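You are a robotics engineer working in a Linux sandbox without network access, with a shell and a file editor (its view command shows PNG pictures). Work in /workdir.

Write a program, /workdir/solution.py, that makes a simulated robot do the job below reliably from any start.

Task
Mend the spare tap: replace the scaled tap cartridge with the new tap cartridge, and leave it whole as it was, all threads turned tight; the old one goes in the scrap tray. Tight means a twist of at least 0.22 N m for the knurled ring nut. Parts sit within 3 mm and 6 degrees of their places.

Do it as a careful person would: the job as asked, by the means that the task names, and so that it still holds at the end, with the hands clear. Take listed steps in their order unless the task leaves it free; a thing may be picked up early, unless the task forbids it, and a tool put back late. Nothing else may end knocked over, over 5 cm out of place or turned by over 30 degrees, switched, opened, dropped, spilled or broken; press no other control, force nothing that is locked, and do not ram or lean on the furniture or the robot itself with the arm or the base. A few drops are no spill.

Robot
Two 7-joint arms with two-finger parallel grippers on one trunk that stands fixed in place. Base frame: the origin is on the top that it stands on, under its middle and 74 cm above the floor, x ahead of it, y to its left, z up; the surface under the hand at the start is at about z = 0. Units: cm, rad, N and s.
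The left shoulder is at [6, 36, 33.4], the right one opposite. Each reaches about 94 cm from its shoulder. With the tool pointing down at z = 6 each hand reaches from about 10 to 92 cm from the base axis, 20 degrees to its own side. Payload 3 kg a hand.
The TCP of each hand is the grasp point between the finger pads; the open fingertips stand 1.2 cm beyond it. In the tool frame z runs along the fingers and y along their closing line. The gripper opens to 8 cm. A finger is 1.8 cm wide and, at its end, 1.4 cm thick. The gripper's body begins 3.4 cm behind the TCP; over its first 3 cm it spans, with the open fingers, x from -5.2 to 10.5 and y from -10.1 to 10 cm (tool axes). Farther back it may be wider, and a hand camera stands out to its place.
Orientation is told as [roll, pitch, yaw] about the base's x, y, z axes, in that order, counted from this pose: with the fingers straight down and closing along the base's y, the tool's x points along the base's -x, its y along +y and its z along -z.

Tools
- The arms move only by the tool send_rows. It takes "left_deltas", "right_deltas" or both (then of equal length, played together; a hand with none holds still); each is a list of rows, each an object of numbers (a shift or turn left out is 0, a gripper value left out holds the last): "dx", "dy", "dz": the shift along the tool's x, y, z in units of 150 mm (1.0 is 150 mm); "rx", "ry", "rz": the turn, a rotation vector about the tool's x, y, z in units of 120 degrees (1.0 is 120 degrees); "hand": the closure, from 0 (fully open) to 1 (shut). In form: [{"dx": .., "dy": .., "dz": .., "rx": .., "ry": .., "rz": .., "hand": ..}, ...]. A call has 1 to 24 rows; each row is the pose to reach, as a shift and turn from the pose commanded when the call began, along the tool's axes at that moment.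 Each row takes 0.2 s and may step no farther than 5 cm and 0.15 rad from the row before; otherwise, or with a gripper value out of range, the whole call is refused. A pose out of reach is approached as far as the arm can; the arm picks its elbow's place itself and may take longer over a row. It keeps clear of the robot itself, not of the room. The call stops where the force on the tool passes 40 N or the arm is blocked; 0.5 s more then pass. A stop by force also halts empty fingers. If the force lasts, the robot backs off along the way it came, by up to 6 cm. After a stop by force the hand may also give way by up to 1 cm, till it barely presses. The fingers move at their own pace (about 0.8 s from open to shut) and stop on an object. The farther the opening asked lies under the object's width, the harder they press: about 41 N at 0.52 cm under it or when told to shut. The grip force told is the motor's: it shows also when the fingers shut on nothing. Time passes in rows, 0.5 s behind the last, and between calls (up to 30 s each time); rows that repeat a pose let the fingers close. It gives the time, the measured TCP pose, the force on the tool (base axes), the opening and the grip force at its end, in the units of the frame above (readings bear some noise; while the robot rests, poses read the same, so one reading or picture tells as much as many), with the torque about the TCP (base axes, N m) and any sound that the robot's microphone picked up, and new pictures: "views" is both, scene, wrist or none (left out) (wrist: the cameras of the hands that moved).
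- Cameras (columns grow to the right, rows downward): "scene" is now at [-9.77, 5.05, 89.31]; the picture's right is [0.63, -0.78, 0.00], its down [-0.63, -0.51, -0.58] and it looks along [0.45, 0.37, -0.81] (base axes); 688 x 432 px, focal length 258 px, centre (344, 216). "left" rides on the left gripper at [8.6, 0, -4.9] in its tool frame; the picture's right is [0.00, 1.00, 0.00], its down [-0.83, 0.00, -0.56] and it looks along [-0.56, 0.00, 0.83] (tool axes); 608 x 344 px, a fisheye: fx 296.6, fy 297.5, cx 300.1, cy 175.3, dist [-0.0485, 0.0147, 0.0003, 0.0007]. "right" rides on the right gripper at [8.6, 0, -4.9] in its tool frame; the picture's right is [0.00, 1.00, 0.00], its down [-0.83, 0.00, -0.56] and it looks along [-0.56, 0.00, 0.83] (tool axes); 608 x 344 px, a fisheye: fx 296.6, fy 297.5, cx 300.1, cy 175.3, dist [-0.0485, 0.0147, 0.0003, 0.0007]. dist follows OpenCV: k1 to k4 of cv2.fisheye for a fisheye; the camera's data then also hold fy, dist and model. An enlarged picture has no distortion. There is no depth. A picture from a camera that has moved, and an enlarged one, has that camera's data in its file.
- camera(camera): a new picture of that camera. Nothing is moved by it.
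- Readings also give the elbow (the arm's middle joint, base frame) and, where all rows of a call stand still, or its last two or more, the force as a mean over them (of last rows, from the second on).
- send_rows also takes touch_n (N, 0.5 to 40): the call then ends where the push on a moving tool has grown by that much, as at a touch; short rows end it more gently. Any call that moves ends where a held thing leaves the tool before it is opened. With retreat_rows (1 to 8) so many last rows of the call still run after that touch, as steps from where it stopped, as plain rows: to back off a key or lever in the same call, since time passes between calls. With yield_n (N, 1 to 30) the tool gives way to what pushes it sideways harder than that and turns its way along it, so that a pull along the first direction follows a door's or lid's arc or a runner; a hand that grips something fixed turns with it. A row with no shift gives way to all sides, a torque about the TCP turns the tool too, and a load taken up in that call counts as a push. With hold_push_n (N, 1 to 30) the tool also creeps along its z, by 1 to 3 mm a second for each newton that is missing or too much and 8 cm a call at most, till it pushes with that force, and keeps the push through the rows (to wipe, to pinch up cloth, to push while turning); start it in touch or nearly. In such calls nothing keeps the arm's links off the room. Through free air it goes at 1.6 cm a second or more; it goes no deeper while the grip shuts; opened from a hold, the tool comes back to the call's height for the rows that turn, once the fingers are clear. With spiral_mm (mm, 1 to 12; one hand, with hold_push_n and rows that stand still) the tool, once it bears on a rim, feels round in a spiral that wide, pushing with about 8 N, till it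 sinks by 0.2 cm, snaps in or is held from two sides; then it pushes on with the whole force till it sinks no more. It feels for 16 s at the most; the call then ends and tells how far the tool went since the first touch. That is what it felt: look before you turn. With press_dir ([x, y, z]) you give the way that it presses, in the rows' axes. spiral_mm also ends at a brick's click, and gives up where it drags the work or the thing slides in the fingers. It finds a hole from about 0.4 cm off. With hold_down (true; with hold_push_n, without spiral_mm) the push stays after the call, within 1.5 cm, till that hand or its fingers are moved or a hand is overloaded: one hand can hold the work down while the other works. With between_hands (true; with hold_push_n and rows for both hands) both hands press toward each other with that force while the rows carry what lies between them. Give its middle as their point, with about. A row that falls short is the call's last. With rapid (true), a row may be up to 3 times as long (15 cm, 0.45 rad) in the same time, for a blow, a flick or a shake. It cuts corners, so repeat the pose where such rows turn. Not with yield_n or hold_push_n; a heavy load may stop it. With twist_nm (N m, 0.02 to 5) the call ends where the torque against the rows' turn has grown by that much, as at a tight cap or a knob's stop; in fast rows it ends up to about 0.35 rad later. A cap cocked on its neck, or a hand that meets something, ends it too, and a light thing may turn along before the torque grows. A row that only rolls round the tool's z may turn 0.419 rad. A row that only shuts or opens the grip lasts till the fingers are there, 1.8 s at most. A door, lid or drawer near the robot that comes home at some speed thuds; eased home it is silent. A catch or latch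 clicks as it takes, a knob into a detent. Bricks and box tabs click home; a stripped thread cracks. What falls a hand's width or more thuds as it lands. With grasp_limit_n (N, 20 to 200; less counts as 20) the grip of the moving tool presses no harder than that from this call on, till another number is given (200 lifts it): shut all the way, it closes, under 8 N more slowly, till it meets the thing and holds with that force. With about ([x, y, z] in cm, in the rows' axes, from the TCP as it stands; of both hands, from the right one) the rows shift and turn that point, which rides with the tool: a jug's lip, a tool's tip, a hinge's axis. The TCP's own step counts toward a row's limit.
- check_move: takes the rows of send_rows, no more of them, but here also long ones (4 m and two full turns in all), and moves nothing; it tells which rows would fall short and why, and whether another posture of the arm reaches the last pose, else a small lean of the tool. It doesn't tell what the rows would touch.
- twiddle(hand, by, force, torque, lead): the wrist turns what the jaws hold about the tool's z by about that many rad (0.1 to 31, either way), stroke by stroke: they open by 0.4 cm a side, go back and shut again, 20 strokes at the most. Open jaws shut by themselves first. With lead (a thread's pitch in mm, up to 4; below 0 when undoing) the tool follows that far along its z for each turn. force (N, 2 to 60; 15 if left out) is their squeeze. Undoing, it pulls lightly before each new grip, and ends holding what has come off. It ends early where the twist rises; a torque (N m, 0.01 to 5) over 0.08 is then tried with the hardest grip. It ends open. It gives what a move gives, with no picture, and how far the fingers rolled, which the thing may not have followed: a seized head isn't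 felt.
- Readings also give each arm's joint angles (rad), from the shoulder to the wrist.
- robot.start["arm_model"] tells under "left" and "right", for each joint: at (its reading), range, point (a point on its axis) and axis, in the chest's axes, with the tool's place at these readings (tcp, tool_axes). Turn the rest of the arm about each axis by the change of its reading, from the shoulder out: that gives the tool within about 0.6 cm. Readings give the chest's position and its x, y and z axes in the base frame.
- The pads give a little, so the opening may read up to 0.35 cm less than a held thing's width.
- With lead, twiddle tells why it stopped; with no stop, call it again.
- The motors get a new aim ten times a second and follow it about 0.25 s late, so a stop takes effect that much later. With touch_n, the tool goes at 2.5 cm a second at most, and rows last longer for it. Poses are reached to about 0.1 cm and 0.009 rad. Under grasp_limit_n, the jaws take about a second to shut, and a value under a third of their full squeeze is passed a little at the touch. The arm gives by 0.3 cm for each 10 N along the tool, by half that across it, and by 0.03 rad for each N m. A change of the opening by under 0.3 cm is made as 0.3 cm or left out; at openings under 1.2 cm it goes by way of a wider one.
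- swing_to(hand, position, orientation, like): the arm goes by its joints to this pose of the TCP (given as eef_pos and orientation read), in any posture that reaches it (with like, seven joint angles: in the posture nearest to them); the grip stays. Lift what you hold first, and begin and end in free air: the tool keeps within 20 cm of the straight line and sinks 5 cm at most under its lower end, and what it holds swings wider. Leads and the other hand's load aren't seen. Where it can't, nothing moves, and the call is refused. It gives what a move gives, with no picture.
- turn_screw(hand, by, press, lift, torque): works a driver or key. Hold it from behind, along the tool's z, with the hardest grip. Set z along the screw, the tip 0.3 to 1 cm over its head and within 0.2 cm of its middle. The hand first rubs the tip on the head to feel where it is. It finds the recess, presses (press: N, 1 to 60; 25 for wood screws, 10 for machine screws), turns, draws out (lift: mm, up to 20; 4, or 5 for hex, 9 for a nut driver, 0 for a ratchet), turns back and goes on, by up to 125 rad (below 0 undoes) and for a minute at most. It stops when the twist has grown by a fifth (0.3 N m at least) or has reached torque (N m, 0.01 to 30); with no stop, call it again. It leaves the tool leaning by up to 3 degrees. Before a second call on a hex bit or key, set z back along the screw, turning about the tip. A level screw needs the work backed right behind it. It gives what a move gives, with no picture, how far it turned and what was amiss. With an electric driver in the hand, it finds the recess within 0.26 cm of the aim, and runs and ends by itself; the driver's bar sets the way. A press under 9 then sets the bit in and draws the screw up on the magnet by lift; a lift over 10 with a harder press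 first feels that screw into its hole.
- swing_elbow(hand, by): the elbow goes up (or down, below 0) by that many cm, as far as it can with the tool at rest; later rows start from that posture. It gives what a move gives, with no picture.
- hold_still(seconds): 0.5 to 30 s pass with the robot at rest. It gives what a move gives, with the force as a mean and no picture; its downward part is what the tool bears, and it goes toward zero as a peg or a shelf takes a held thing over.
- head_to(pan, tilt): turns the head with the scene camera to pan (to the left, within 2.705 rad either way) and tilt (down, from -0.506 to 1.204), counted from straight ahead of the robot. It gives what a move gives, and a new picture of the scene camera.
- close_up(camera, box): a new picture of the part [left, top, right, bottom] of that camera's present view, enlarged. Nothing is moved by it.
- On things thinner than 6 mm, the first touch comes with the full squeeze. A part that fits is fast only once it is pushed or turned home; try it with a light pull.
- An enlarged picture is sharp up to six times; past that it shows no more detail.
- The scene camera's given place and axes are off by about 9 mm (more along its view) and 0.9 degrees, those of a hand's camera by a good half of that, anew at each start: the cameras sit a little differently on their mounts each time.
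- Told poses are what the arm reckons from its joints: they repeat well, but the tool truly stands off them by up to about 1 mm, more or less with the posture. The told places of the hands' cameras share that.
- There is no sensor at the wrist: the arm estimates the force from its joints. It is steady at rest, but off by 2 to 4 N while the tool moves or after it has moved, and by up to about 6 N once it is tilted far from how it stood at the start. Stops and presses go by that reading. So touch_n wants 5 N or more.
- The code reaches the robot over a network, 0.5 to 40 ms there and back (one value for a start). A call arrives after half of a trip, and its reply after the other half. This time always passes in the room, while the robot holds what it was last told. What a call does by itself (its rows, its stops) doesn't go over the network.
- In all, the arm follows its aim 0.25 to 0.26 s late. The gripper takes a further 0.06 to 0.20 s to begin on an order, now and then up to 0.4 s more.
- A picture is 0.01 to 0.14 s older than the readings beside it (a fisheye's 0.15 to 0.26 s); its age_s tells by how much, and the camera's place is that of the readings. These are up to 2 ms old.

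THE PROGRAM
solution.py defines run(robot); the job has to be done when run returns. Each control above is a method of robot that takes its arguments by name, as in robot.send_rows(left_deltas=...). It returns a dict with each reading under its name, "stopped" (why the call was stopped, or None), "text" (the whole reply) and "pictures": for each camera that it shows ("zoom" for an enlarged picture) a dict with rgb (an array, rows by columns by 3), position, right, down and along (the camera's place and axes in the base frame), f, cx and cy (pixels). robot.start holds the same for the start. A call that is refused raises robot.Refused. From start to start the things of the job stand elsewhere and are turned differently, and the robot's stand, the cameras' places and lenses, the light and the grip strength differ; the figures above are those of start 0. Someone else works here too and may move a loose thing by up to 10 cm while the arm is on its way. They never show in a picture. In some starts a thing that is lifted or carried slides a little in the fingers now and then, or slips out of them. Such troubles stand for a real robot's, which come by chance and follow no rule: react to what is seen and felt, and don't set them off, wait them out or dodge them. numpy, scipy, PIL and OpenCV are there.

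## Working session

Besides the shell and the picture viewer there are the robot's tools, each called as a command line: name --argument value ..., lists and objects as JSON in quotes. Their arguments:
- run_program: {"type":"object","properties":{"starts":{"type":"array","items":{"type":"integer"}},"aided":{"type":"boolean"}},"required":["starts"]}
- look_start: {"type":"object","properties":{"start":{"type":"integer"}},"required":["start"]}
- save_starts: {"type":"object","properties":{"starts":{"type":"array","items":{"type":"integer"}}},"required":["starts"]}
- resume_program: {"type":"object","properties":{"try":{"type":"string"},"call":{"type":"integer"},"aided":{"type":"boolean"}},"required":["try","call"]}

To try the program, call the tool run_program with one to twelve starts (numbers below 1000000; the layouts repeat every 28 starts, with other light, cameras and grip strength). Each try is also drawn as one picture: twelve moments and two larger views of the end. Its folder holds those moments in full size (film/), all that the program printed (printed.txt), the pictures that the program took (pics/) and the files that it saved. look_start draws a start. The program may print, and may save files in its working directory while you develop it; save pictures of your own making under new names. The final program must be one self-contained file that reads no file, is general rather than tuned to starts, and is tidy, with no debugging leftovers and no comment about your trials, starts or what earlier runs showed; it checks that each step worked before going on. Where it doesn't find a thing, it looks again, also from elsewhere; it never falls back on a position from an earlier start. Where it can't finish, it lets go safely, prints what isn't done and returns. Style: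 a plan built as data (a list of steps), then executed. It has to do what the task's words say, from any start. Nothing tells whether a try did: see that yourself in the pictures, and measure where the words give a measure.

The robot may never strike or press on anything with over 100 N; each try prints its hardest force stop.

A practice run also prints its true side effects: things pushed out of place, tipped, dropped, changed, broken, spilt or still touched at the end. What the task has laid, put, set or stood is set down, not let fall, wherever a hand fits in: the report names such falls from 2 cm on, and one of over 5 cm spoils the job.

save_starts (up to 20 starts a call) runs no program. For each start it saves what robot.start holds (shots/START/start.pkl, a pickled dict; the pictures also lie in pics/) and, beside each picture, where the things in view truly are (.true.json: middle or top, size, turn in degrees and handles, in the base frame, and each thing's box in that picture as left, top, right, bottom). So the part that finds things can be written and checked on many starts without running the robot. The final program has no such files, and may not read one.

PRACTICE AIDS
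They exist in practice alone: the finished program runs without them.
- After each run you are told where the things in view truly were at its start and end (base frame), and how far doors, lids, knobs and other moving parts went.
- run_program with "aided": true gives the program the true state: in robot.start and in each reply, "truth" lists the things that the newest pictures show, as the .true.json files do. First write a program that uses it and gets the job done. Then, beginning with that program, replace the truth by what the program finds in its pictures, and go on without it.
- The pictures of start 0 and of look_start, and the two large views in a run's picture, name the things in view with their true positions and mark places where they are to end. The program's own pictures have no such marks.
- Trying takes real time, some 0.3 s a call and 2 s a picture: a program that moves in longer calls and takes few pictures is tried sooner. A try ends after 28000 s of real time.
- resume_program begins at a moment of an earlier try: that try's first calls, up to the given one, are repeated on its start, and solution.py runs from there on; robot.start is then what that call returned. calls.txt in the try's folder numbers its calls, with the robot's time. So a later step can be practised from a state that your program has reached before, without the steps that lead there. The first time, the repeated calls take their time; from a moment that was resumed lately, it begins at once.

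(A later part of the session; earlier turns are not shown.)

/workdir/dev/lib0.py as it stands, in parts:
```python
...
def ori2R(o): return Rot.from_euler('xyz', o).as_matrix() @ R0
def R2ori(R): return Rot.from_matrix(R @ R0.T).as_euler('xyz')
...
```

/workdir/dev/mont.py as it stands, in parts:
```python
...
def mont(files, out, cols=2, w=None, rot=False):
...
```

```bash
cd /workdir; ls; ls dev runs; cat dev/lib0.py; cat dev/e1.py; cat dev/kin.py; cat dev/mont.py
```

```text
dev
pics
runs
shots
solution.py
start0
dev:
e1.py
kin.py
lib0.py
mont.py

runs:
003_start0
004_start0
005_start0
006_start0
007_start0
008_start0
009_start0
010_start0
011_start0
012_start0
013_start0
014_start0
015_start0
016_start0
016_start22
import numpy as np, cv2, pickle
from scipy.spatial.transform import Rotation as Rot
R0 = np.diag([-1.0, 1.0, -1.0])
def ori2R(o): return Rot.from_euler('xyz', o).as_matrix() @ R0
def R2ori(R): return Rot.from_matrix(R @ R0.T).as_euler('xyz')
class Arm:
    last = None
    def __init__(s, robot, side):
        s.robot, s.side = robot, side
        if Arm.last is None: Arm.last = robot.start
    @property
    def p(s): return np.array(Arm.last[s.side+'_eef_pos'], float)
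    @property
    def R(s): return ori2R(Arm.last[s.side+'_orientation'])
    def rows(s, p, R, hand=None, step=4.0, rstep=0.13, n=None):
        d = s.R.T @ (np.array(p, float) - s.p); rv = Rot.from_matrix(s.R.T @ R).as_rotvec()
        n = n or max(1, int(np.ceil(max(np.linalg.norm(d)/step, np.linalg.norm(rv)/rstep))))
        out = []
        for i in range(1, n+1):
            a = d*i/n/15; b = rv*i/n/np.radians(120)
            r = dict(dx=a[0], dy=a[1], dz=a[2], rx=b[0], ry=b[1], rz=b[2])
            r = {k: float(v) for k, v in r.items()}
            if hand is not None: r['hand'] = float(hand)
            out.append(r)
        return out
    def note(s, r, tag=''):
        Arm.last = r
        g = lambda k: r[s.side+'_'+k]
        extra = [l for l in r['text'].split('\n') if not l.startswith(('left_','right_','chest','head','clock')) and 'joints allow' not in l]
        print(tag, r['clock'], s.side[0], g('eef_pos'), g('orientation'), 'F', g('contact_force'), 'T', g('wrist_torque'), 'gap', g('finger_gap'), g('gripper_force'), ' | '.join(extra)[:400].replace('; the commanded pose now lies on the row\'s line, as far along as the tool got',''))
        return r
    def send(s, rows, tag='', **kw):
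        return s.note(s.robot.send_rows(**{s.side+'_deltas': rows}, **kw), tag)
    def go(s, p, ori=None, hand=None, R=None, step=4.0, rstep=0.13, **kw):
        if R is None: R = s.R if ori is None else ori2R(ori)
        for _ in range(4):
            rows = s.rows(p, R, hand, step, rstep)
            if len(rows) <= 24: return s.send(rows, **kw)
            r = s.send(rows[:24])
            if r['stopped']: return r
    def roll(s, ang, dz=0.0, step=0.4, **kw):
        n=int(np.ceil(abs(ang)/step))
        return s.send([dict(rz=float(ang*i/n/np.radians(120)), dz=float(dz*i/n/15)) for i in range(1,n+1)], **kw)
    @property
    def q(s): return np.array(Arm.last[s.side+'_joint angles'])
    def grip(s, hand, **kw):
        return s.send([dict(hand=float(hand))], **kw)
def project(cam, P):
    P = np.atleast_2d(np.array(P, float)) - cam['position']
    x, y, z = P @ cam['right'], P @ cam['down'], P @ cam['along']
    if cam.get('model') == 'fisheye':
        r = np.hypot(x, y) + 1e-12; t = np.arctan2(r, z); k = cam['dist']
        td = t*(1+k[0]*t**2+k[1]*t**4+k[2]*t**6+k[3]*t**8)
        return np.stack([cam['cx']+cam['f']*td*x/r, cam['cy']+cam['fy']*td*y/r], -1)
    return np.stack([cam['cx']+cam['f']*x/z, cam['cy']+cam['f']*y/z], -1)
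def zoom_at(robot, name, P, half):
    cam = robot.camera(camera=name)['pictures'][name]
    u, v = project(cam, P)[0]; u = np.clip(u, half, 608-half); v = np.clip(v, half, 344-half)
    return robot.close_up(camera=name, box=[int(u-half), int(v-half), int(u+half), int(v+half)])['pictures']['zoom']
def truth(r, *names):
    for t in r.get('truth') or []:
        if any(n in t['name'] for n in names): print('    ', {k:v for k,v in t.items() if k!='box'})
NAMES=('tap','dome','ring nut')
def lookR(C, T, roll_up=(0,0,1)):
    """tool pose whose camera is at C and looks at T (fingers up in world)"""
    a = np.array(T,float)-C; a/=np.linalg.norm(a)
    r = np.cross(roll_up, a); r/=np.linalg.norm(r); d=np.cross(a,r)
    M = np.stack([r,d,a],1); Mt=np.array([[0,1,0],[-0.8268,0,-0.5625],[-0.5625,0,0.8268]]).T
    R = M@Mt.T
    return np.array(C)-R@np.array([8.6,0,-4.9]), R
def run(robot):
    L = Arm(robot, 'left'); A = Arm(robot, 'right')
    T = np.array([35.5,25.5,0]); z=np.array([0,0,1.]); Y=[0,0,np.pi/2]
    log=[]
    def snap(H,P,half):
        H.note(robot.hold_still(seconds=0.5),'  hold')
        C=H.p+H.R@np.array([8.6,0,-4.9]); M=H.R@np.array([[0,1,0],[-0.8268,0,-0.5625],[-0.5625,0,0.8268]]).T
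        cam=dict(robot.start['pictures'][H.side]); cam.update(position=C,right=M[:,0],down=M[:,1],along=M[:,2])
        u, v = project(cam, P)[0]; u = np.clip(u, half, 608-half); v = np.clip(v, half, 344-half)
        r=robot.close_up(camera=H.side, box=[int(u-half), int(v-half), int(u+half), int(v+half)])
        log.append((H.side,{k:v for k,v in Arm.last.items() if k!='pictures'},r['pictures']['zoom']))
    A.go([45,-10,42],[0,0,0])
    for d,yaw in [([0,0,34],0),([2,5,24],0.3),([0,0,23],-1.5),([0,0,32],-1.5),([3,-3,23],-2.9),([0,0,32],-3.0)]:
        L.go(T+d,[0,0,yaw]); snap(L,T+16*z,60)
    L.go(T+[0,10,40],[0,0,-1.5]); L.go([30,66,42],[0,0,-1.])
    for d,yaw in [([0,0,34],0.2),([0,0,21],0.2),([0,0,21],1.57),([4,0,30],1.57),([-4,0,21],1.57),([0,0,21],3.14),([0,0,32],3.14),([0,0,32],4.6),([0,0,21],4.6)]:
        A.go(T+d,[0,0,yaw]); snap(A,T+16*z,60)
    pickle.dump(log,open('cal.pkl','wb'))
import numpy as np, pickle
from scipy.spatial.transform import Rotation as Rot
from scipy.optimize import least_squares
class Kin:
    def __init__(s, m, chest):
        s.at=np.array(m['at']); s.rng=np.array(m['range']); s.pt=np.array(m['point'])+chest; s.ax=np.array(m['axis']); s.ax/=np.linalg.norm(s.ax,axis=1)[:,None]
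        s.tcp=np.array(m['tcp'])+chest; s.R=np.array(m['tool_axes']).T
    def fk(s,q,full=False):
        R=np.eye(3); t=np.zeros(3); pts=[]
        for i in range(7):
            pts.append(R@s.pt[i]+t)
            Ri=Rot.from_rotvec(s.ax[i]*(q[i]-s.at[i])).as_matrix()
            t=t+R@(s.pt[i]-Ri@s.pt[i]); R=R@Ri
        return (R@s.tcp+t,R@s.R,pts) if full else (R@s.tcp+t,R@s.R)
if __name__=='__main__':
    st=pickle.load(open('shots/0/start.pkl','rb'))
    for side in ['left','right']:
        k=Kin(st['arm_model'][side],np.array([0,0,33.4]))
        print(side,k.fk(np.zeros(7),True))
    k=Kin(st['arm_model']['left'],np.array([0,0,33.4]))
    print(k.fk([-0.363, -1.367, 0.468, 2.95, 0.497, 1.442, -3.115]))
    print(k.fk([-0.049, -1.019, 0.503, 2.978, 0.464, 1.161, 0.035]))
import sys, cv2, numpy as np
def mont(files, out, cols=2, w=None, rot=False):
    ims=[cv2.imread(f) if isinstance(f,str) else f for f in files]
    if rot: ims=[cv2.rotate(i,cv2.ROTATE_180) for i in ims]
    if w: ims=[cv2.resize(i,(w,int(i.shape[0]*w/i.shape[1])),interpolation=cv2.INTER_AREA if w<i.shape[1] else cv2.INTER_CUBIC) for i in ims]
    H=max(i.shape[0] for i in ims); W=max(i.shape[1] for i in ims)
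    rows=(len(ims)+cols-1)//cols
    M=np.zeros((rows*H,cols*W,3),np.uint8)
    for k,i in enumerate(ims):
        M[k//cols*H:k//cols*H+i.shape[0],k%cols*W:k%cols*W+i.shape[1]]=i
    cv2.imwrite(out,M)
if __name__=='__main__':
    a=sys.argv
    mont(a[5:],a[1],int(a[2]),int(a[3]) or None,a[4]=='r')
```

```bash
cd /workdir; ls shots/0 shots/0/pics; cat shots/0/pics/000_right.true.json | head -100; cat shots/0/pics/000_right.json
```

```text
shots/0:
pics
start.pkl

shots/0/pics:
000_left.json
000_left.png
000_left.true.json
000_right.json
000_right.png
000_right.true.json
000_scene.json
000_scene.png
000_scene.true.json
{"time_s": 0.0, "things": [{"name": "new tap cartridge", "centre": [24.6, 32.5, 4.2], "size": [3.5, 3.8, 8.4], "yaw": -102.0, "tilt": 0, "foot_top_z": [0.0, 8.4], "box": [439, -85, 497, -40]}, {"name": "tap handle", "centre": [35.5, 28.9, 15.0], "size": [10.8, 4.2, 3.4], "yaw": -90.0, "tilt": 3, "foot_top_z": [13.0, 17.0], "box": [438, -40, 528, 20]}, {"name": "dome cover", "centre": [35.5, 25.5, 12.3], "size": [4.7, 4.7, 2.2], "yaw": -90.0, "tilt": 0, "foot_top_z": [11.2, 13.4], "box": [428, -40, 469, 5]}, {"name": "scrap tray", "top": [22.8, 11.2, 0.4], "size": [12.9, 9.4], "yaw": 11.0}, {"name": "filter housing", "centre": [39.1, 69.0, 6.9], "size": [5.6, 5.6, 13.8], "yaw": -90.0, "tilt": 0, "foot_top_z": [0.0, 13.8], "box": [560, 26, 616, 83]}, {"name": "filter housing", "centre": [30.3, 69.0, 6.9], "size": [5.6, 5.6, 13.8], "yaw": -90.0, "tilt": 0, "foot_top_z": [0.0, 13.8], "box": [561, -13, 606, 43]}, {"name": "pump unit", "centre": [52.5, -9.5, 7.6], "size": [2.6, 2.6, 13.2], "yaw": -90.0, "tilt": 0, "foot_top_z": [1.0, 14.2], "box": [186, 82, 207, 104]}, {"name": "filter housing", "centre": [21.5, 69.0, 6.9], "size": [5.6, 5.6, 13.8], "yaw": -90.0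, "tilt": 0, "foot_top_z": [0.0, 13.8], "box": [566, -39, 592, -2]}, {"name": "leaflet", "centre": [57.6, 20.7, 13.3], "size": [42.0, 19.3, 26.5], "yaw": -103.0, "tilt": 0, "foot_top_z": [0.0, 26.5], "box": [239, 22, 526, 253]}, {"name": "turned pump stand", "centre": [52.5, -9.5, 5.0], "size": [6.0, 6.0, 10.0], "yaw": -90.0, "tilt": 0, "foot_top_z": [0.0, 10.0], "box": [185, 56, 233, 104]}, {"name": "soap flask", "centre": [43.5, -11.5, 5.6], "size": [5.2, 5.2, 11.2], "yaw": -90.0, "tilt": 0, "foot_top_z": [0.0, 11.2], "box": [163, 9, 217, 51]}]}{"position": [39.61, 5.29, 49.69], "right": [-0.0015, 1.0, -0.001], "down": [0.8268, 0.0017, 0.5626], "along": [0.5626, 0.0001, -0.8268], "f": 296.6, "cx": 300.1, "cy": 175.3, "fy": 297.5, "dist": [-0.0485, 0.0147, 0.0003, 0.0007], "model": "fisheye", "age_s": 0.167}
```

View /workdir/start0/pics/000_scene.png

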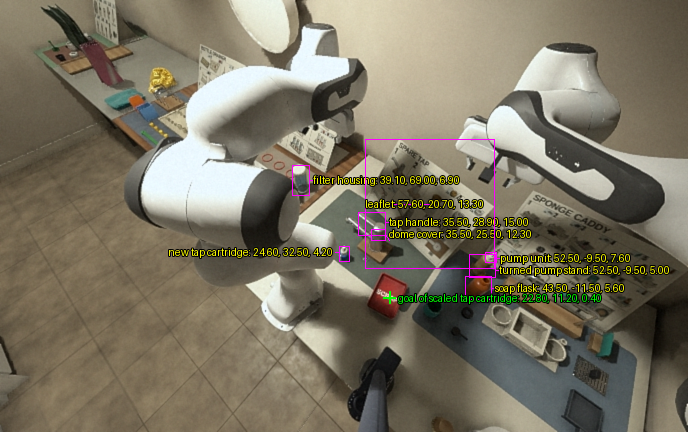

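```bash
cd /workdir; python3 - <<'E'
import pickle,cv2,sys,numpy as np
sys.path.insert(0,'dev')
from mont import mont
for s in (0,22):
    L=pickle.load(open(f'runs/016_start{s}/cal.pkl','rb'))
    ims=[c['rgb'][...,::-1].copy() for _,_,c in L]
    mont(ims,f'pics/cal{s}.png',5,300,True)
    print({k:v for k,v in L[0][2].items() if k!='rgb'})
E
```

```text
{'position': array([26.84, 25.38, 38.86]), 'right': array([-3.7e-03,  1.0e+00, -9.0e-04]), 'down': array([0.8271, 0.0036, 0.562 ]), 'along': array([ 0.5621,  0.0014, -0.8271]), 'f': 1359.9, 'cx': 304.1, 'cy': 654.8, 'age_s': 0.2}
{'position': array([26.97, 25.58, 38.89]), 'right': array([ 3.e-04,  1.e+00, -1.e-03]), 'down': array([8.280e-01, 3.000e-04, 5.608e-01]), 'along': array([ 0.5608, -0.001 , -0.828 ]), 'f': 1359.9, 'cx': 309.7, 'cy': 654.8, 'age_s': 0.204}
```

View /workdir/pics/cal0.png

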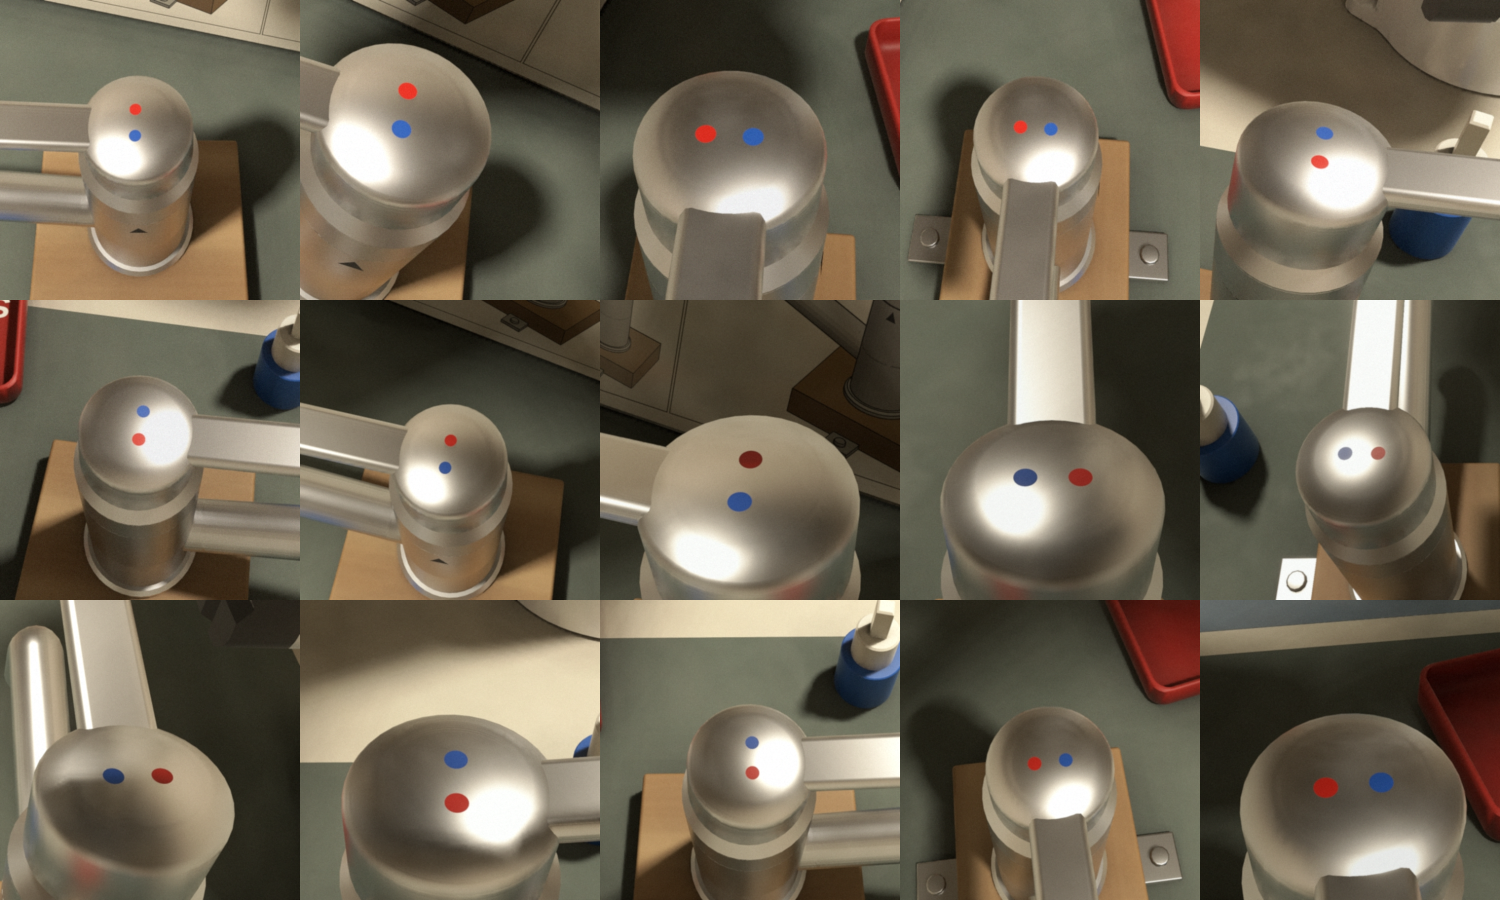

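```bash
cd /workdir; cat > dev/cal.py <<'E'
import pickle,cv2,sys,numpy as np
from scipy.optimize import least_squares
from scipy.spatial.transform import Rotation as Rot
sys.path.insert(0,'dev')
from lib0 import ori2R
def dots(rgb):
    f=cv2.GaussianBlur(rgb.astype(np.float32),(0,0),1.2)+4
    lr=np.log(f[...,0])-np.log(f[...,1]); lb=np.log(f[...,2])-np.log(f[...,0])
    out=[]
    for m in (lr,lb):
        bg=cv2.morphologyEx(m,cv2.MORPH_OPEN,cv2.getStructuringElement(cv2.MORPH_ELLIPSE,(71,71)))
        d=m-bg
        n,lab,st,cen=cv2.connectedComponentsWithStats((d>0.2).astype(np.uint8))
        c=[]
        for i in range(1,n):
            if 150<st[i,4]<3500:
                pk=np.percentile(d[lab==i],80)
                x,y,w,h=st[i,:4]; x0,y0=max(x-5,0),max(y-5,0)
                sub=d[y0:y+h+5,x0:x+w+5]>pk/2
                ys,xs=np.nonzero(sub)
                cov=np.cov(np.stack([xs,ys])); a=4*np.pi*np.sqrt(np.linalg.det(cov))
                if sub.sum()/a>0.96 and np.linalg.cond(cov)<6: c.append((xs.mean()+x0,ys.mean()+y0,pk,sub.sum()))
        out.append(c)
    best=None
    for r in out[0]:
        for b in out[1]:
            dd=np.hypot(r[0]-b[0],r[1]-b[1])
            if 30<dd<150 and (best is None or r[2]*b[2]>best[0]): best=(r[2]*b[2],r,b)
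    return None if best is None else np.array([best[1][:2],best[2][:2]])
def proj(c,P,e,off=0.0):
    M=np.stack([c['right'],c['down'],c['along']],1)
    X=(P-c['position'])@M-e[:3]
    X=X@Rot.from_rotvec(e[3:6]).as_matrix()
    s=1+(e[6] if len(e)>6 else 0)
    return np.stack([c['cx']+s*c['f']*X[:,0]/X[:,2],c['cy']+s*c['f']*X[:,1]/X[:,2]],1)+off,X[:,2]
if __name__=='__main__':
  np.set_printoptions(precision=3,suppress=True,linewidth=150)
  for s in (0,22):
    L=pickle.load(open(f'runs/016_start{s}/cal.pkl','rb'))
    for side in ('left','right'):
        obs=[(c,dots(c['rgb']),r) for sd,r,c in L if sd==side]
        obs=[o for o in obs if o[1] is not None]
        if len(obs)<3: print(s,side,len(obs)); continue
        T=np.array([35.5,25.5,16.]) if s==0 else np.array([30.5,30.5,16.])
        def res(x,pr=True):
            P=x[:6].reshape(2,3); e=x[6:]
            o=[]
            for c,uv,r in obs:
                p,z=proj(c,P,e); o.append(((p-uv)*z[:,None]/c['f']).ravel()/0.02)
            o=np.concatenate(o)
            return np.r_[o,e[:3]/0.3,e[3:6]/0.006,e[6:]/0.01] if pr else o*0.02
        for n in (6,7):
            x=least_squares(res,np.r_[T,T,np.zeros(n)]).x
            print(s,side,len(obs),'dots',x[:6],'mid',(x[:3]+x[3:6])/2,'t',x[6:9],'rot deg',np.degrees(x[9:12]),x[12:],'rms cm',np.sqrt(np.mean(res(x,False)**2)).round(4))
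            print(res(x,False).reshape(-1,4)[:,:2].T)
        # mount consistency
        for c,uv,r in obs[:3]:
            R=ori2R(r[side+'_orientation']); print('   mount',R.T@(c['position']-r[side+'_eef_pos']),R.T@c['along'],R.T@c['right'])
E
python3 dev/cal.py
```

```text
0 left 6 dots [36.075 25.522 15.85  35.075 25.516 15.854] mid [35.575 25.519 15.852] t [-0.304 -0.389 -0.255] rot deg [ 0.144 -0.138 -0.304] [] rms cm 0.0063
[[-0.002 -0.004 -0.005  0.009  0.009 -0.012]
 [ 0.005 -0.003  0.001 -0.007 -0.     0.006]]
0 left 6 dots [36.075 25.522 15.873 35.075 25.517 15.877] mid [35.575 25.519 15.875] t [-0.305 -0.381 -0.248] rot deg [ 0.127 -0.137 -0.305] [-0.002] rms cm 0.0064
[[-0.002 -0.005 -0.004  0.008  0.009 -0.012]
 [ 0.005 -0.003  0.001 -0.007 -0.001  0.007]]
   mount [ 8.58  -0.086 -4.87 ] [-0.562 -0.001  0.827] [-0.     1.     0.001]
   mount [ 8.599 -0.101 -4.88 ] [-0.562  0.001  0.827] [0.001 1.    0.   ]
   mount [ 8.533  0.012 -4.864] [-0.562  0.002  0.827] [ 0.002  1.    -0.   ]
0 right 8 dots [35.989 25.521 16.073 34.992 25.514 16.077] mid [35.491 25.518 16.075] t [0.048 0.596 0.343] rot deg [ 0.103 -0.044 -0.03 ] [] rms cm 0.009
[[ 0.005 -0.006  0.009  0.005 -0.01  -0.009 -0.003  0.001]
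 [-0.002  0.013 -0.006 -0.003 -0.02   0.006  0.003  0.014]]
0 right 8 dots [35.989 25.521 16.069 34.992 25.514 16.072] mid [35.491 25.518 16.07 ] t [0.048 0.595 0.342] rot deg [ 0.107 -0.044 -0.03 ] [0.] rms cm 0.009
[[ 0.005 -0.006  0.009  0.006 -0.01  -0.009 -0.003  0.001]
 [-0.002  0.013 -0.006 -0.003 -0.02   0.006  0.003  0.014]]
   mount [ 8.617 -0.067 -4.887] [-0.562 -0.     0.827] [0.001 1.    0.001]
   mount [ 8.645 -0.096 -4.887] [-0.563  0.001  0.827] [0.001 1.    0.   ]
   mount [ 8.656  0.021 -4.876] [-0.562 -0.     0.827] [0. 1. 0.]
22 left 0
22 right 1
```

```bash
cd /workdir; python3 - <<'E'
import pickle,sys,numpy as np
sys.path.insert(0,'dev')
from lib0 import *
np.set_printoptions(precision=4,suppress=True,linewidth=170)
for s in (0,22):
    L=pickle.load(open(f'runs/016_start{s}/cal.pkl','rb'))
    for side,r,c in L:
        R=ori2R(r[side+'_orientation']); M=np.stack([c['right'],c['down'],c['along']],1)
        Mt=np.array([[0,1,0],[-0.8268,0,-0.5625],[-0.5625,0,0.8268]]).T
        Rc=M@Mt.T
        print(s,side[0],r[side+'_eef_pos'],r[side+'_orientation'],'camtcp',(c['position']-Rc@[8.6,0,-4.9]).round(2),R2ori(Rc).round(4))
print(L[0][1]['text'])
E
grep -v "^ *$" runs/016_start0/printed.txt | cut -c1-170 | head -40
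```

```text
0 l [35.42, 25.5, 33.99] [0.0, 0.0, 0.004] camtcp [35.44 25.41 33.96] [-0.0009  0.0005  0.0037]
0 l [37.57, 30.47, 23.98] [0.002, 0.0, 0.293] camtcp [37.59 30.38 23.95] [0.0019 0.0008 0.2943]
0 l [35.5, 25.47, 23.1] [0.002, -0.004, -1.498] camtcp [35.54 25.41 23.06] [ 0.0023 -0.0037 -1.4955]
0 l [35.47, 25.54, 31.9] [0.0, 0.003, -1.498] camtcp [35.48 25.47 31.9 ] [ 0.0003  0.0026 -1.497 ]
0 l [38.51, 22.47, 23.01] [0.0, 0.0, -2.902] camtcp [38.56 22.38 22.96] [ 0.    -0.    -2.901]
0 l [35.59, 25.54, 32.02] [0.0, -0.005, -2.996] camtcp [35.62 25.44 31.96] [ 0.0015 -0.0047 -2.995 ]
0 r [35.56, 25.4, 34.09] [-0.003, -0.002, 0.197] camtcp [35.56 25.33 34.08] [-0.0039 -0.0019  0.1977]
0 r [35.43, 25.52, 20.97] [0.002, 0.005, 0.204] camtcp [35.4  25.43 20.96] [0.0017 0.0048 0.2054]
0 r [35.52, 25.49, 21.01] [-0.005, -0.003, 1.568] camtcp [35.5  25.43 20.98] [-0.0051 -0.0025  1.5681]
0 r [39.43, 25.53, 29.86] [0.0, 0.0, 1.567] camtcp [39.46 25.45 29.87] [ 0.0005 -0.0001  1.5686]
0 r [31.5, 25.49, 21.08] [0.001, 0.0, 1.576] camtcp [31.5  25.39 21.08] [0.0013 0.0004 1.5767]
0 r [35.52, 25.47, 21.02] [0.0, 0.002, 3.14] camtcp [35.49 25.38 21.03] [0.0007 0.0026 3.1407]
0 r [35.49, 25.52, 31.99] [0.002, -0.002, 3.14] camtcp [35.48 25.42 31.99] [ 0.0029 -0.0016  3.1407]
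0 r [35.52, 25.49, 32.0] [0.002, 0.002, -1.684] camtcp [35.52 25.41 32.  ] [ 0.0019  0.0013 -1.6836]
0 r [35.41, 25.51, 20.95] [0.0, -0.003, -1.686] camtcp [35.41 25.42 20.93] [ 0.0002 -0.0032 -1.6844]
22 l [35.48, 25.55, 34.03] [-0.002, 0.002, 0.0] camtcp [35.56 25.57 33.97] [-0.001   0.0021 -0.0003]
22 l [37.48, 30.5, 24.0] [0.002, 0.0, 0.3] camtcp [37.57 30.55 23.94] [0.0027 0.0008 0.2992]
22 l [35.58, 25.55, 22.97] [0.002, -0.005, -1.499] camtcp [35.64 25.58 22.92] [ 0.0015 -0.0044 -1.5009]
22 l [35.44, 25.45, 31.96] [0.0, 0.007, -1.499] camtcp [35.52 25.5  31.93] [ 0.0001  0.0077 -1.501 ]
22 l [38.52, 22.43, 23.06] [0.0, 0.0, -2.899] camtcp [38.6  22.48 23.  ] [-0.0003  0.0002 -2.899 ]
22 l [35.51, 25.54, 31.93] [-0.002, 0.001, -3.002] camtcp [35.59 25.61 31.89] [-0.0027  0.0012 -3.0035]
22 r [35.45, 25.41, 34.08] [0.002, -0.002, 0.201] camtcp [35.53 25.45 34.06] [ 0.0008 -0.0017  0.199 ]
22 r [35.43, 25.57, 20.91] [0.0, -0.002, 0.199] camtcp [35.54 25.57 20.89] [-0.0007 -0.      0.1984]
22 r [35.54, 25.42, 20.97] [0.003, 0.005, 1.569] camtcp [35.63 25.43 20.97] [0.004  0.0046 1.5676]
22 r [39.5, 25.5, 30.0] [0.002, 0.0, 1.569] camtcp [39.59 25.47 29.98] [ 0.0026 -0.0005  1.5686]
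22 r [31.51, 25.53, 21.01] [0.002, 0.0, 1.569] camtcp [31.62 25.53 21.01] [ 0.0027 -0.0001  1.5686]
22 r [35.49, 25.55, 21.05] [0.0, 0.003, 3.14] camtcp [35.57 25.59 21.04] [0.0007 0.0035 3.1392]
22 r [35.5, 25.41, 31.95] [0.0, 0.003, 3.14] camtcp [35.59 25.44 31.98] [0.0007 0.0037 3.1391]
22 r [35.5, 25.49, 32.05] [-0.004, 0.007, -1.684] camtcp [35.56 25.51 32.05] [-0.0041  0.0072 -1.6851]
22 r [35.49, 25.47, 20.97] [0.0, -0.004, -1.684] camtcp [35.6  25.5  20.97] [-0.0012 -0.0035 -1.6847]
clock: 5.5
left_eef_pos: [35.48, 25.55, 34.03]
left_orientation: [-0.002, 0.002, 0.0]
left_contact_force: [1.0, 0.2, -1.3]
left_mean force: [0.92, 0.19, -1.31]
left_wrist_torque: [-0.06, 0.22, 0.02]
left_finger_gap: 8.0
left_gripper_force: 0.2
left_joint angles: [-0.147, -0.846, 0.428, 2.723, 0.337, 1.239, 0.035]
left_elbow: [-12.0, 29.89, 59.91]
right_eef_pos: [45.07, -9.96, 41.98]
right_orientation: [0.0, 0.0, 0.0]
right_contact_force: [2.4, -0.7, -0.4]
right_mean force: [2.33, -0.69, -0.41]
right_wrist_torque: [0.15, 0.36, -0.05]
right_finger_gap: 8.0
right_gripper_force: 0.0
right_joint angles: [0.552, -0.284, 0.033, 2.154, 0.01, 1.274, 0.579]
right_elbow: [5.0, -36.3, 66.01]
chest position: [-0.02, -0.01, 33.41]
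chest axes: [[1.0, 0.0, 0.0], [0.0, 1.0, 0.0], [0.0, 0.0, 1.0]]
head pan, tilt: [0.871, 0.963]
 2.1 r [45.02, -9.93, 41.98] [-0.001, 0.0, 0.0] F [2.5, -0.7, -1.0] T [0.03, 0.3, -0.09] gap 7.99 0.1 
 4.0 l [35.38, 25.48, 33.96] [0.005, 0.0, 0.004] F [0.3, 1.6, 1.4] T [-0.15, 0.11, 0.03] gap 7.99 0.2 
  hold 5.0 l [35.42, 25.5, 33.99] [0.0, 0.0, 0.004] F [0.4, 1.2, 1.3] T [-0.1, 0.13, 0.02] gap 7.99 0.1 
 6.2 l [37.58, 30.48, 24.07] [0.002, 0.002, 0.295] F [-0.3, 0.6, 0.3] T [0.12, 0.05, 0.08] gap 7.99 0.1 
  hold 7.2 l [37.57, 30.47, 23.98] [0.002, 0.0, 0.293] F [-0.7, 0.4, 0.3] T [0.14, 0.04, 0.1] gap 7.99 0.0 
 10.6 l [35.5, 25.46, 23.1] [0.003, -0.004, -1.501] F [0.4, 1.5, 1.1] T [-0.07, 0.22, 0.12] gap 7.99 0.1 
  hold 11.6 l [35.5, 25.47, 23.1] [0.002, -0.004, -1.498] F [0.6, 1.5, 1.0] T [-0.07, 0.23, 0.12] gap 7.99 0.1 
 12.7 l [35.46, 25.54, 31.94] [0.002, 0.002, -1.498] F [0.6, 0.6, 0.5] T [0.0, 0.25, -0.07] gap 7.99 0.0 
  hold 13.7 l [35.47, 25.54, 31.9] [0.0, 0.003, -1.498] F [0.7, 0.8, 0.6] T [-0.01, 0.26, -0.07] gap 7.99 0.1 
 16.5 l [38.51, 22.46, 22.98] [-0.002, 0.0, -2.906] F [-0.9, 0.8, 0.2] T [-0.11, -0.04, 0.18] gap 7.99 0.1 
  hold 17.5 l [38.51, 22.47, 23.01] [0.0, 0.0, -2.902] F [-0.9, 0.8, 0.2] T [-0.1, -0.05, 0.2] gap 7.99 0.1 
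 18.7 l [35.58, 25.56, 32.04] [0.003, -0.002, -2.997] F [0.4, 0.1, -0.5] T [0.19, -0.06, 0.03] gap 7.99 0.0 
  hold 19.7 l [35.59, 25.54, 32.02] [0.0, -0.005, -2.996] F [0.2, 0.3, -0.1] T [0.16, -0.05, 0.03] gap 7.99 0.1 
 22.6 l [35.5, 35.47, 40.07] [0.004, -0.005, -1.504] F [-0.6, 1.0, -1.3] T [-0.09, 0.09, 0.0] gap 7.99 0.1 
 24.7 l [29.94, 65.99, 42.08] [0.0, 0.001, -0.998] F [-0.1, 0.5, 1.0] T [-0.07, -0.1, 0.07] gap 7.99 0.0 
 28.0 r [35.57, 25.4, 34.11] [-0.003, -0.002, 0.197] F [1.9, -1.5, -1.3] T [0.21, 0.21, -0.17] gap 7.99 0.0 
  hold 29.0 r [35.56, 25.4, 34.09] [-0.003, -0.002, 0.197] F [1.9, -1.5, -1.4] T [0.2, 0.21, -0.17] gap 7.99 0.1 
 30.4 r [35.42, 25.55, 20.96] [0.002, 0.005, 0.204] F [1.2, 0.1, -0.8] T [-0.1, 0.22, -0.12] gap 7.99 0.1 
  hold 31.4 r [35.43, 25.52, 20.97] [0.002, 0.005, 0.204] F [2.2, 0.2, -1.3] T [-0.11, 0.34, -0.1] gap 7.99 0.0 
 34.9 r [35.52, 25.49, 21.0] [-0.005, -0.003, 1.568] F [1.4, -1.3, -1.3] T [0.03, 0.22, -0.4] gap 7.99 0.1 
  hold 35.9 r [35.52, 25.49, 21.01] [-0.005, -0.003, 1.568] F [1.4, -1.3, -1.3] T [0.04, 0.21, -0.39] gap 7.99 0.1 
 37.1 r [39.44, 25.51, 29.89] [0.002, -0.002, 1.567] F [1.6, -0.5, -1.8] T [-0.12, 0.26, -0.19] gap 7.99 0.1 
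  hold 38.1 r [39.43, 25.53, 29.86] [0.0, 0.0, 1.567] F [1.6, -0.7, -1.3] T [-0.11, 0.28, -0.21] gap 7.99 0.0 
 39.2 r [31.5, 25.42, 21.08] [0.0, 0.0, 1.574] F [2.6, -0.5, 0.4] T [-0.11, 0.26, -0.22] gap 7.99 0.1 
  hold 40.2 r [31.5, 25.49, 21.08] [0.001, 0.0, 1.576] F [2.2, -0.8, 0.3] T [0.0, 0.25, -0.17] gap 7.99 0.0 
 43.4 r [35.53, 25.47, 21.0] [0.0, 0.002, -3.14] F [1.3, 1.1, -0.8] T [-0.26, 0.26, -0.1] gap 7.99 0.1 
  hold 44.4 r [35.52, 25.47, 21.02] [0.0, 0.002, 3.14] F [1.2, 1.2, -0.7] T [-0.25, 0.26, -0.08] gap 7.99 0.1 
 45.5 r [35.46, 25.51, 31.98] [0.002, -0.002, 3.14] F [0.1, -3.4, -3.5] T [0.25, 0.14, -0.14] gap 7.99 0.1 
  hold 46.5 r [35.49, 25.52, 31.99] [0.002, -0.002, 3.14] F [-0.3, -2.2, -1.5] T [0.17, 0.01, -0.11] gap 7.99 0.1 
 49.5 r [35.52, 25.48, 31.98] [0.002, 0.002, -1.681] F [0.5, -1.5, -1.2] T [0.08, 0.1, -0.11] gap 7.99 0.1 
  hold 50.5 r [35.52, 25.49, 32.0] [0.002, 0.002, -1.684] F [0.4, -1.5, -1.1] T [0.08, 0.1, -0.09] gap 7.99 0.1 
 51.7 r [35.39, 25.55, 20.99] [0.002, 0.0, -1.684] F [-0.3, -1.6, -1.5] T [0.08, 0.11, -0.17] gap 7.99 0.1 
  hold 52.7 r [35.41, 25.51, 20.95] [0.0, -0.003, -1.686] F [-1.4, -0.8, -2.8] T [-0.06, 0.04, -0.18] gap 7.99 0.0 
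```

```bash
cd /workdir; for r in 007 008 010 011 012 015; do echo $r; ls runs/${r}_start0/pics/*.png | xargs -n1 basename | tr '\n' ' '; echo; done; python3 -c "
import pickle
s=pickle.load(open('shots/0/start.pkl','rb'))
for k in ('left','right'): print(s['arm_model'][k]['range'])
print(s['text'][:1500])
"
```

```text
007
000_left.png 000_right.png 000_scene.png 005_right.png 006_left.png 007_left.png 008_zoom.png 010_right.png 012_left.png 013_zoom.png 014_right.png 015_left.png 016_zoom.png 024_right.png 025_left.png 026_zoom.png 027_right.png 028_zoom.png 
008
025_right.png 026_right.png 027_zoom.png 032_right.png 033_right.png 035_right.png 036_zoom.png 040_right.png 045_right.png 046_right.png 047_zoom.png 048_left.png 049_zoom.png 050_right.png 051_zoom.png 056_right.png 057_right.png 059_right.png 060_zoom.png 062_right.png 063_right.png 064_zoom.png 065_left.png 066_zoom.png 
010
094_right.png 095_left.png 096_zoom.png 097_right.png 098_zoom.png 108_right.png 109_right.png 110_right.png 111_zoom.png 114_right.png 115_zoom.png 116_left.png 117_zoom.png 120_right.png 127_right.png 128_left.png 129_zoom.png 130_right.png 131_zoom.png 132_right.png 133_zoom.png 
011
101_right.png 105_right.png 106_zoom.png 113_right.png 115_left.png 116_zoom.png 117_right.png 118_zoom.png 123_right.png 125_right.png 126_zoom.png 
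012
126_left.png 127_zoom.png 138_right.png 140_right.png 141_right.png 142_zoom.png 143_right.png 145_right.png 147_right.png 157_right.png 158_right.png 159_right.png 
015
205_right.png 218_right.png 219_right.png 229_right.png 231_right.png 232_right.png 234_right.png 
[[-2.86234, 2.86234], [-1.72788, 1.72788], [-2.86234, 2.86234], [0.10472, 3.03687], [-2.86234, 2.86234], [-0.57596, 3.12414], [-3.64774, 2.07694]]
[[-2.86234, 2.86234], [-1.72788, 1.72788], [-2.86234, 2.86234], [0.10472, 3.03687], [-2.86234, 2.86234], [-0.57596, 3.12414], [-3.64774, 2.07694]]
clock: 0.0
left_eef_pos: [39.0, 51.8, 40.15]
left_orientation: [0.0, 0.0, 0.004]
left_contact_force: [0.0, 0.0, 0.0]
left_wrist_torque: [0.0, 0.0, 0.0]
left_finger_gap: 7.99
left_gripper_force: 0.0
left_joint angles: [-0.464, -0.611, 0.016, 2.473, 0.009, 1.279, -0.452]
left_elbow: [-4.1, 30.79, 64.02]
right_eef_pos: [48.21, 5.38, 44.79]
right_orientation: [0.0, 0.0, 0.0]
right_contact_force: [0.0, 0.0, 0.0]
right_wrist_torque: [0.0, 0.0, 0.0]
right_finger_gap: 7.99
right_gripper_force: 0.1
right_joint angles: [0.534, 0.093, 0.255, 1.658, -0.024, 1.395, 0.792]
right_elbow: [14.28, -28.7, 64.09]
chest position: [0.01, 0.0, 33.39]
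chest axes: [[1.0, 0.0004, 0.0], [-0.0004, 1.0, 0.0], [0.0, 0.0, 1.0]]
head pan, tilt: [0.682, 0.948]
```

```bash
cd /workdir; python3 dev/mont.py pics/m1.png 4 400 r runs/007_start0/pics/{008,013,016,026,028}_zoom.png runs/008_start0/pics/{027,036,047,049,051,060,064,066}_zoom.png runs/010_start0/pics/{096,098,111}_zoom.png; python3 dev/mont.py pics/m2.png 4 400 r runs/010_start0/pics/{115,117,129,131,133}_zoom.png runs/011_start0/pics/{106,116,118,126}_zoom.png runs/012_start0/pics/{127,142}_zoom.png
```

```text
(no output)
```

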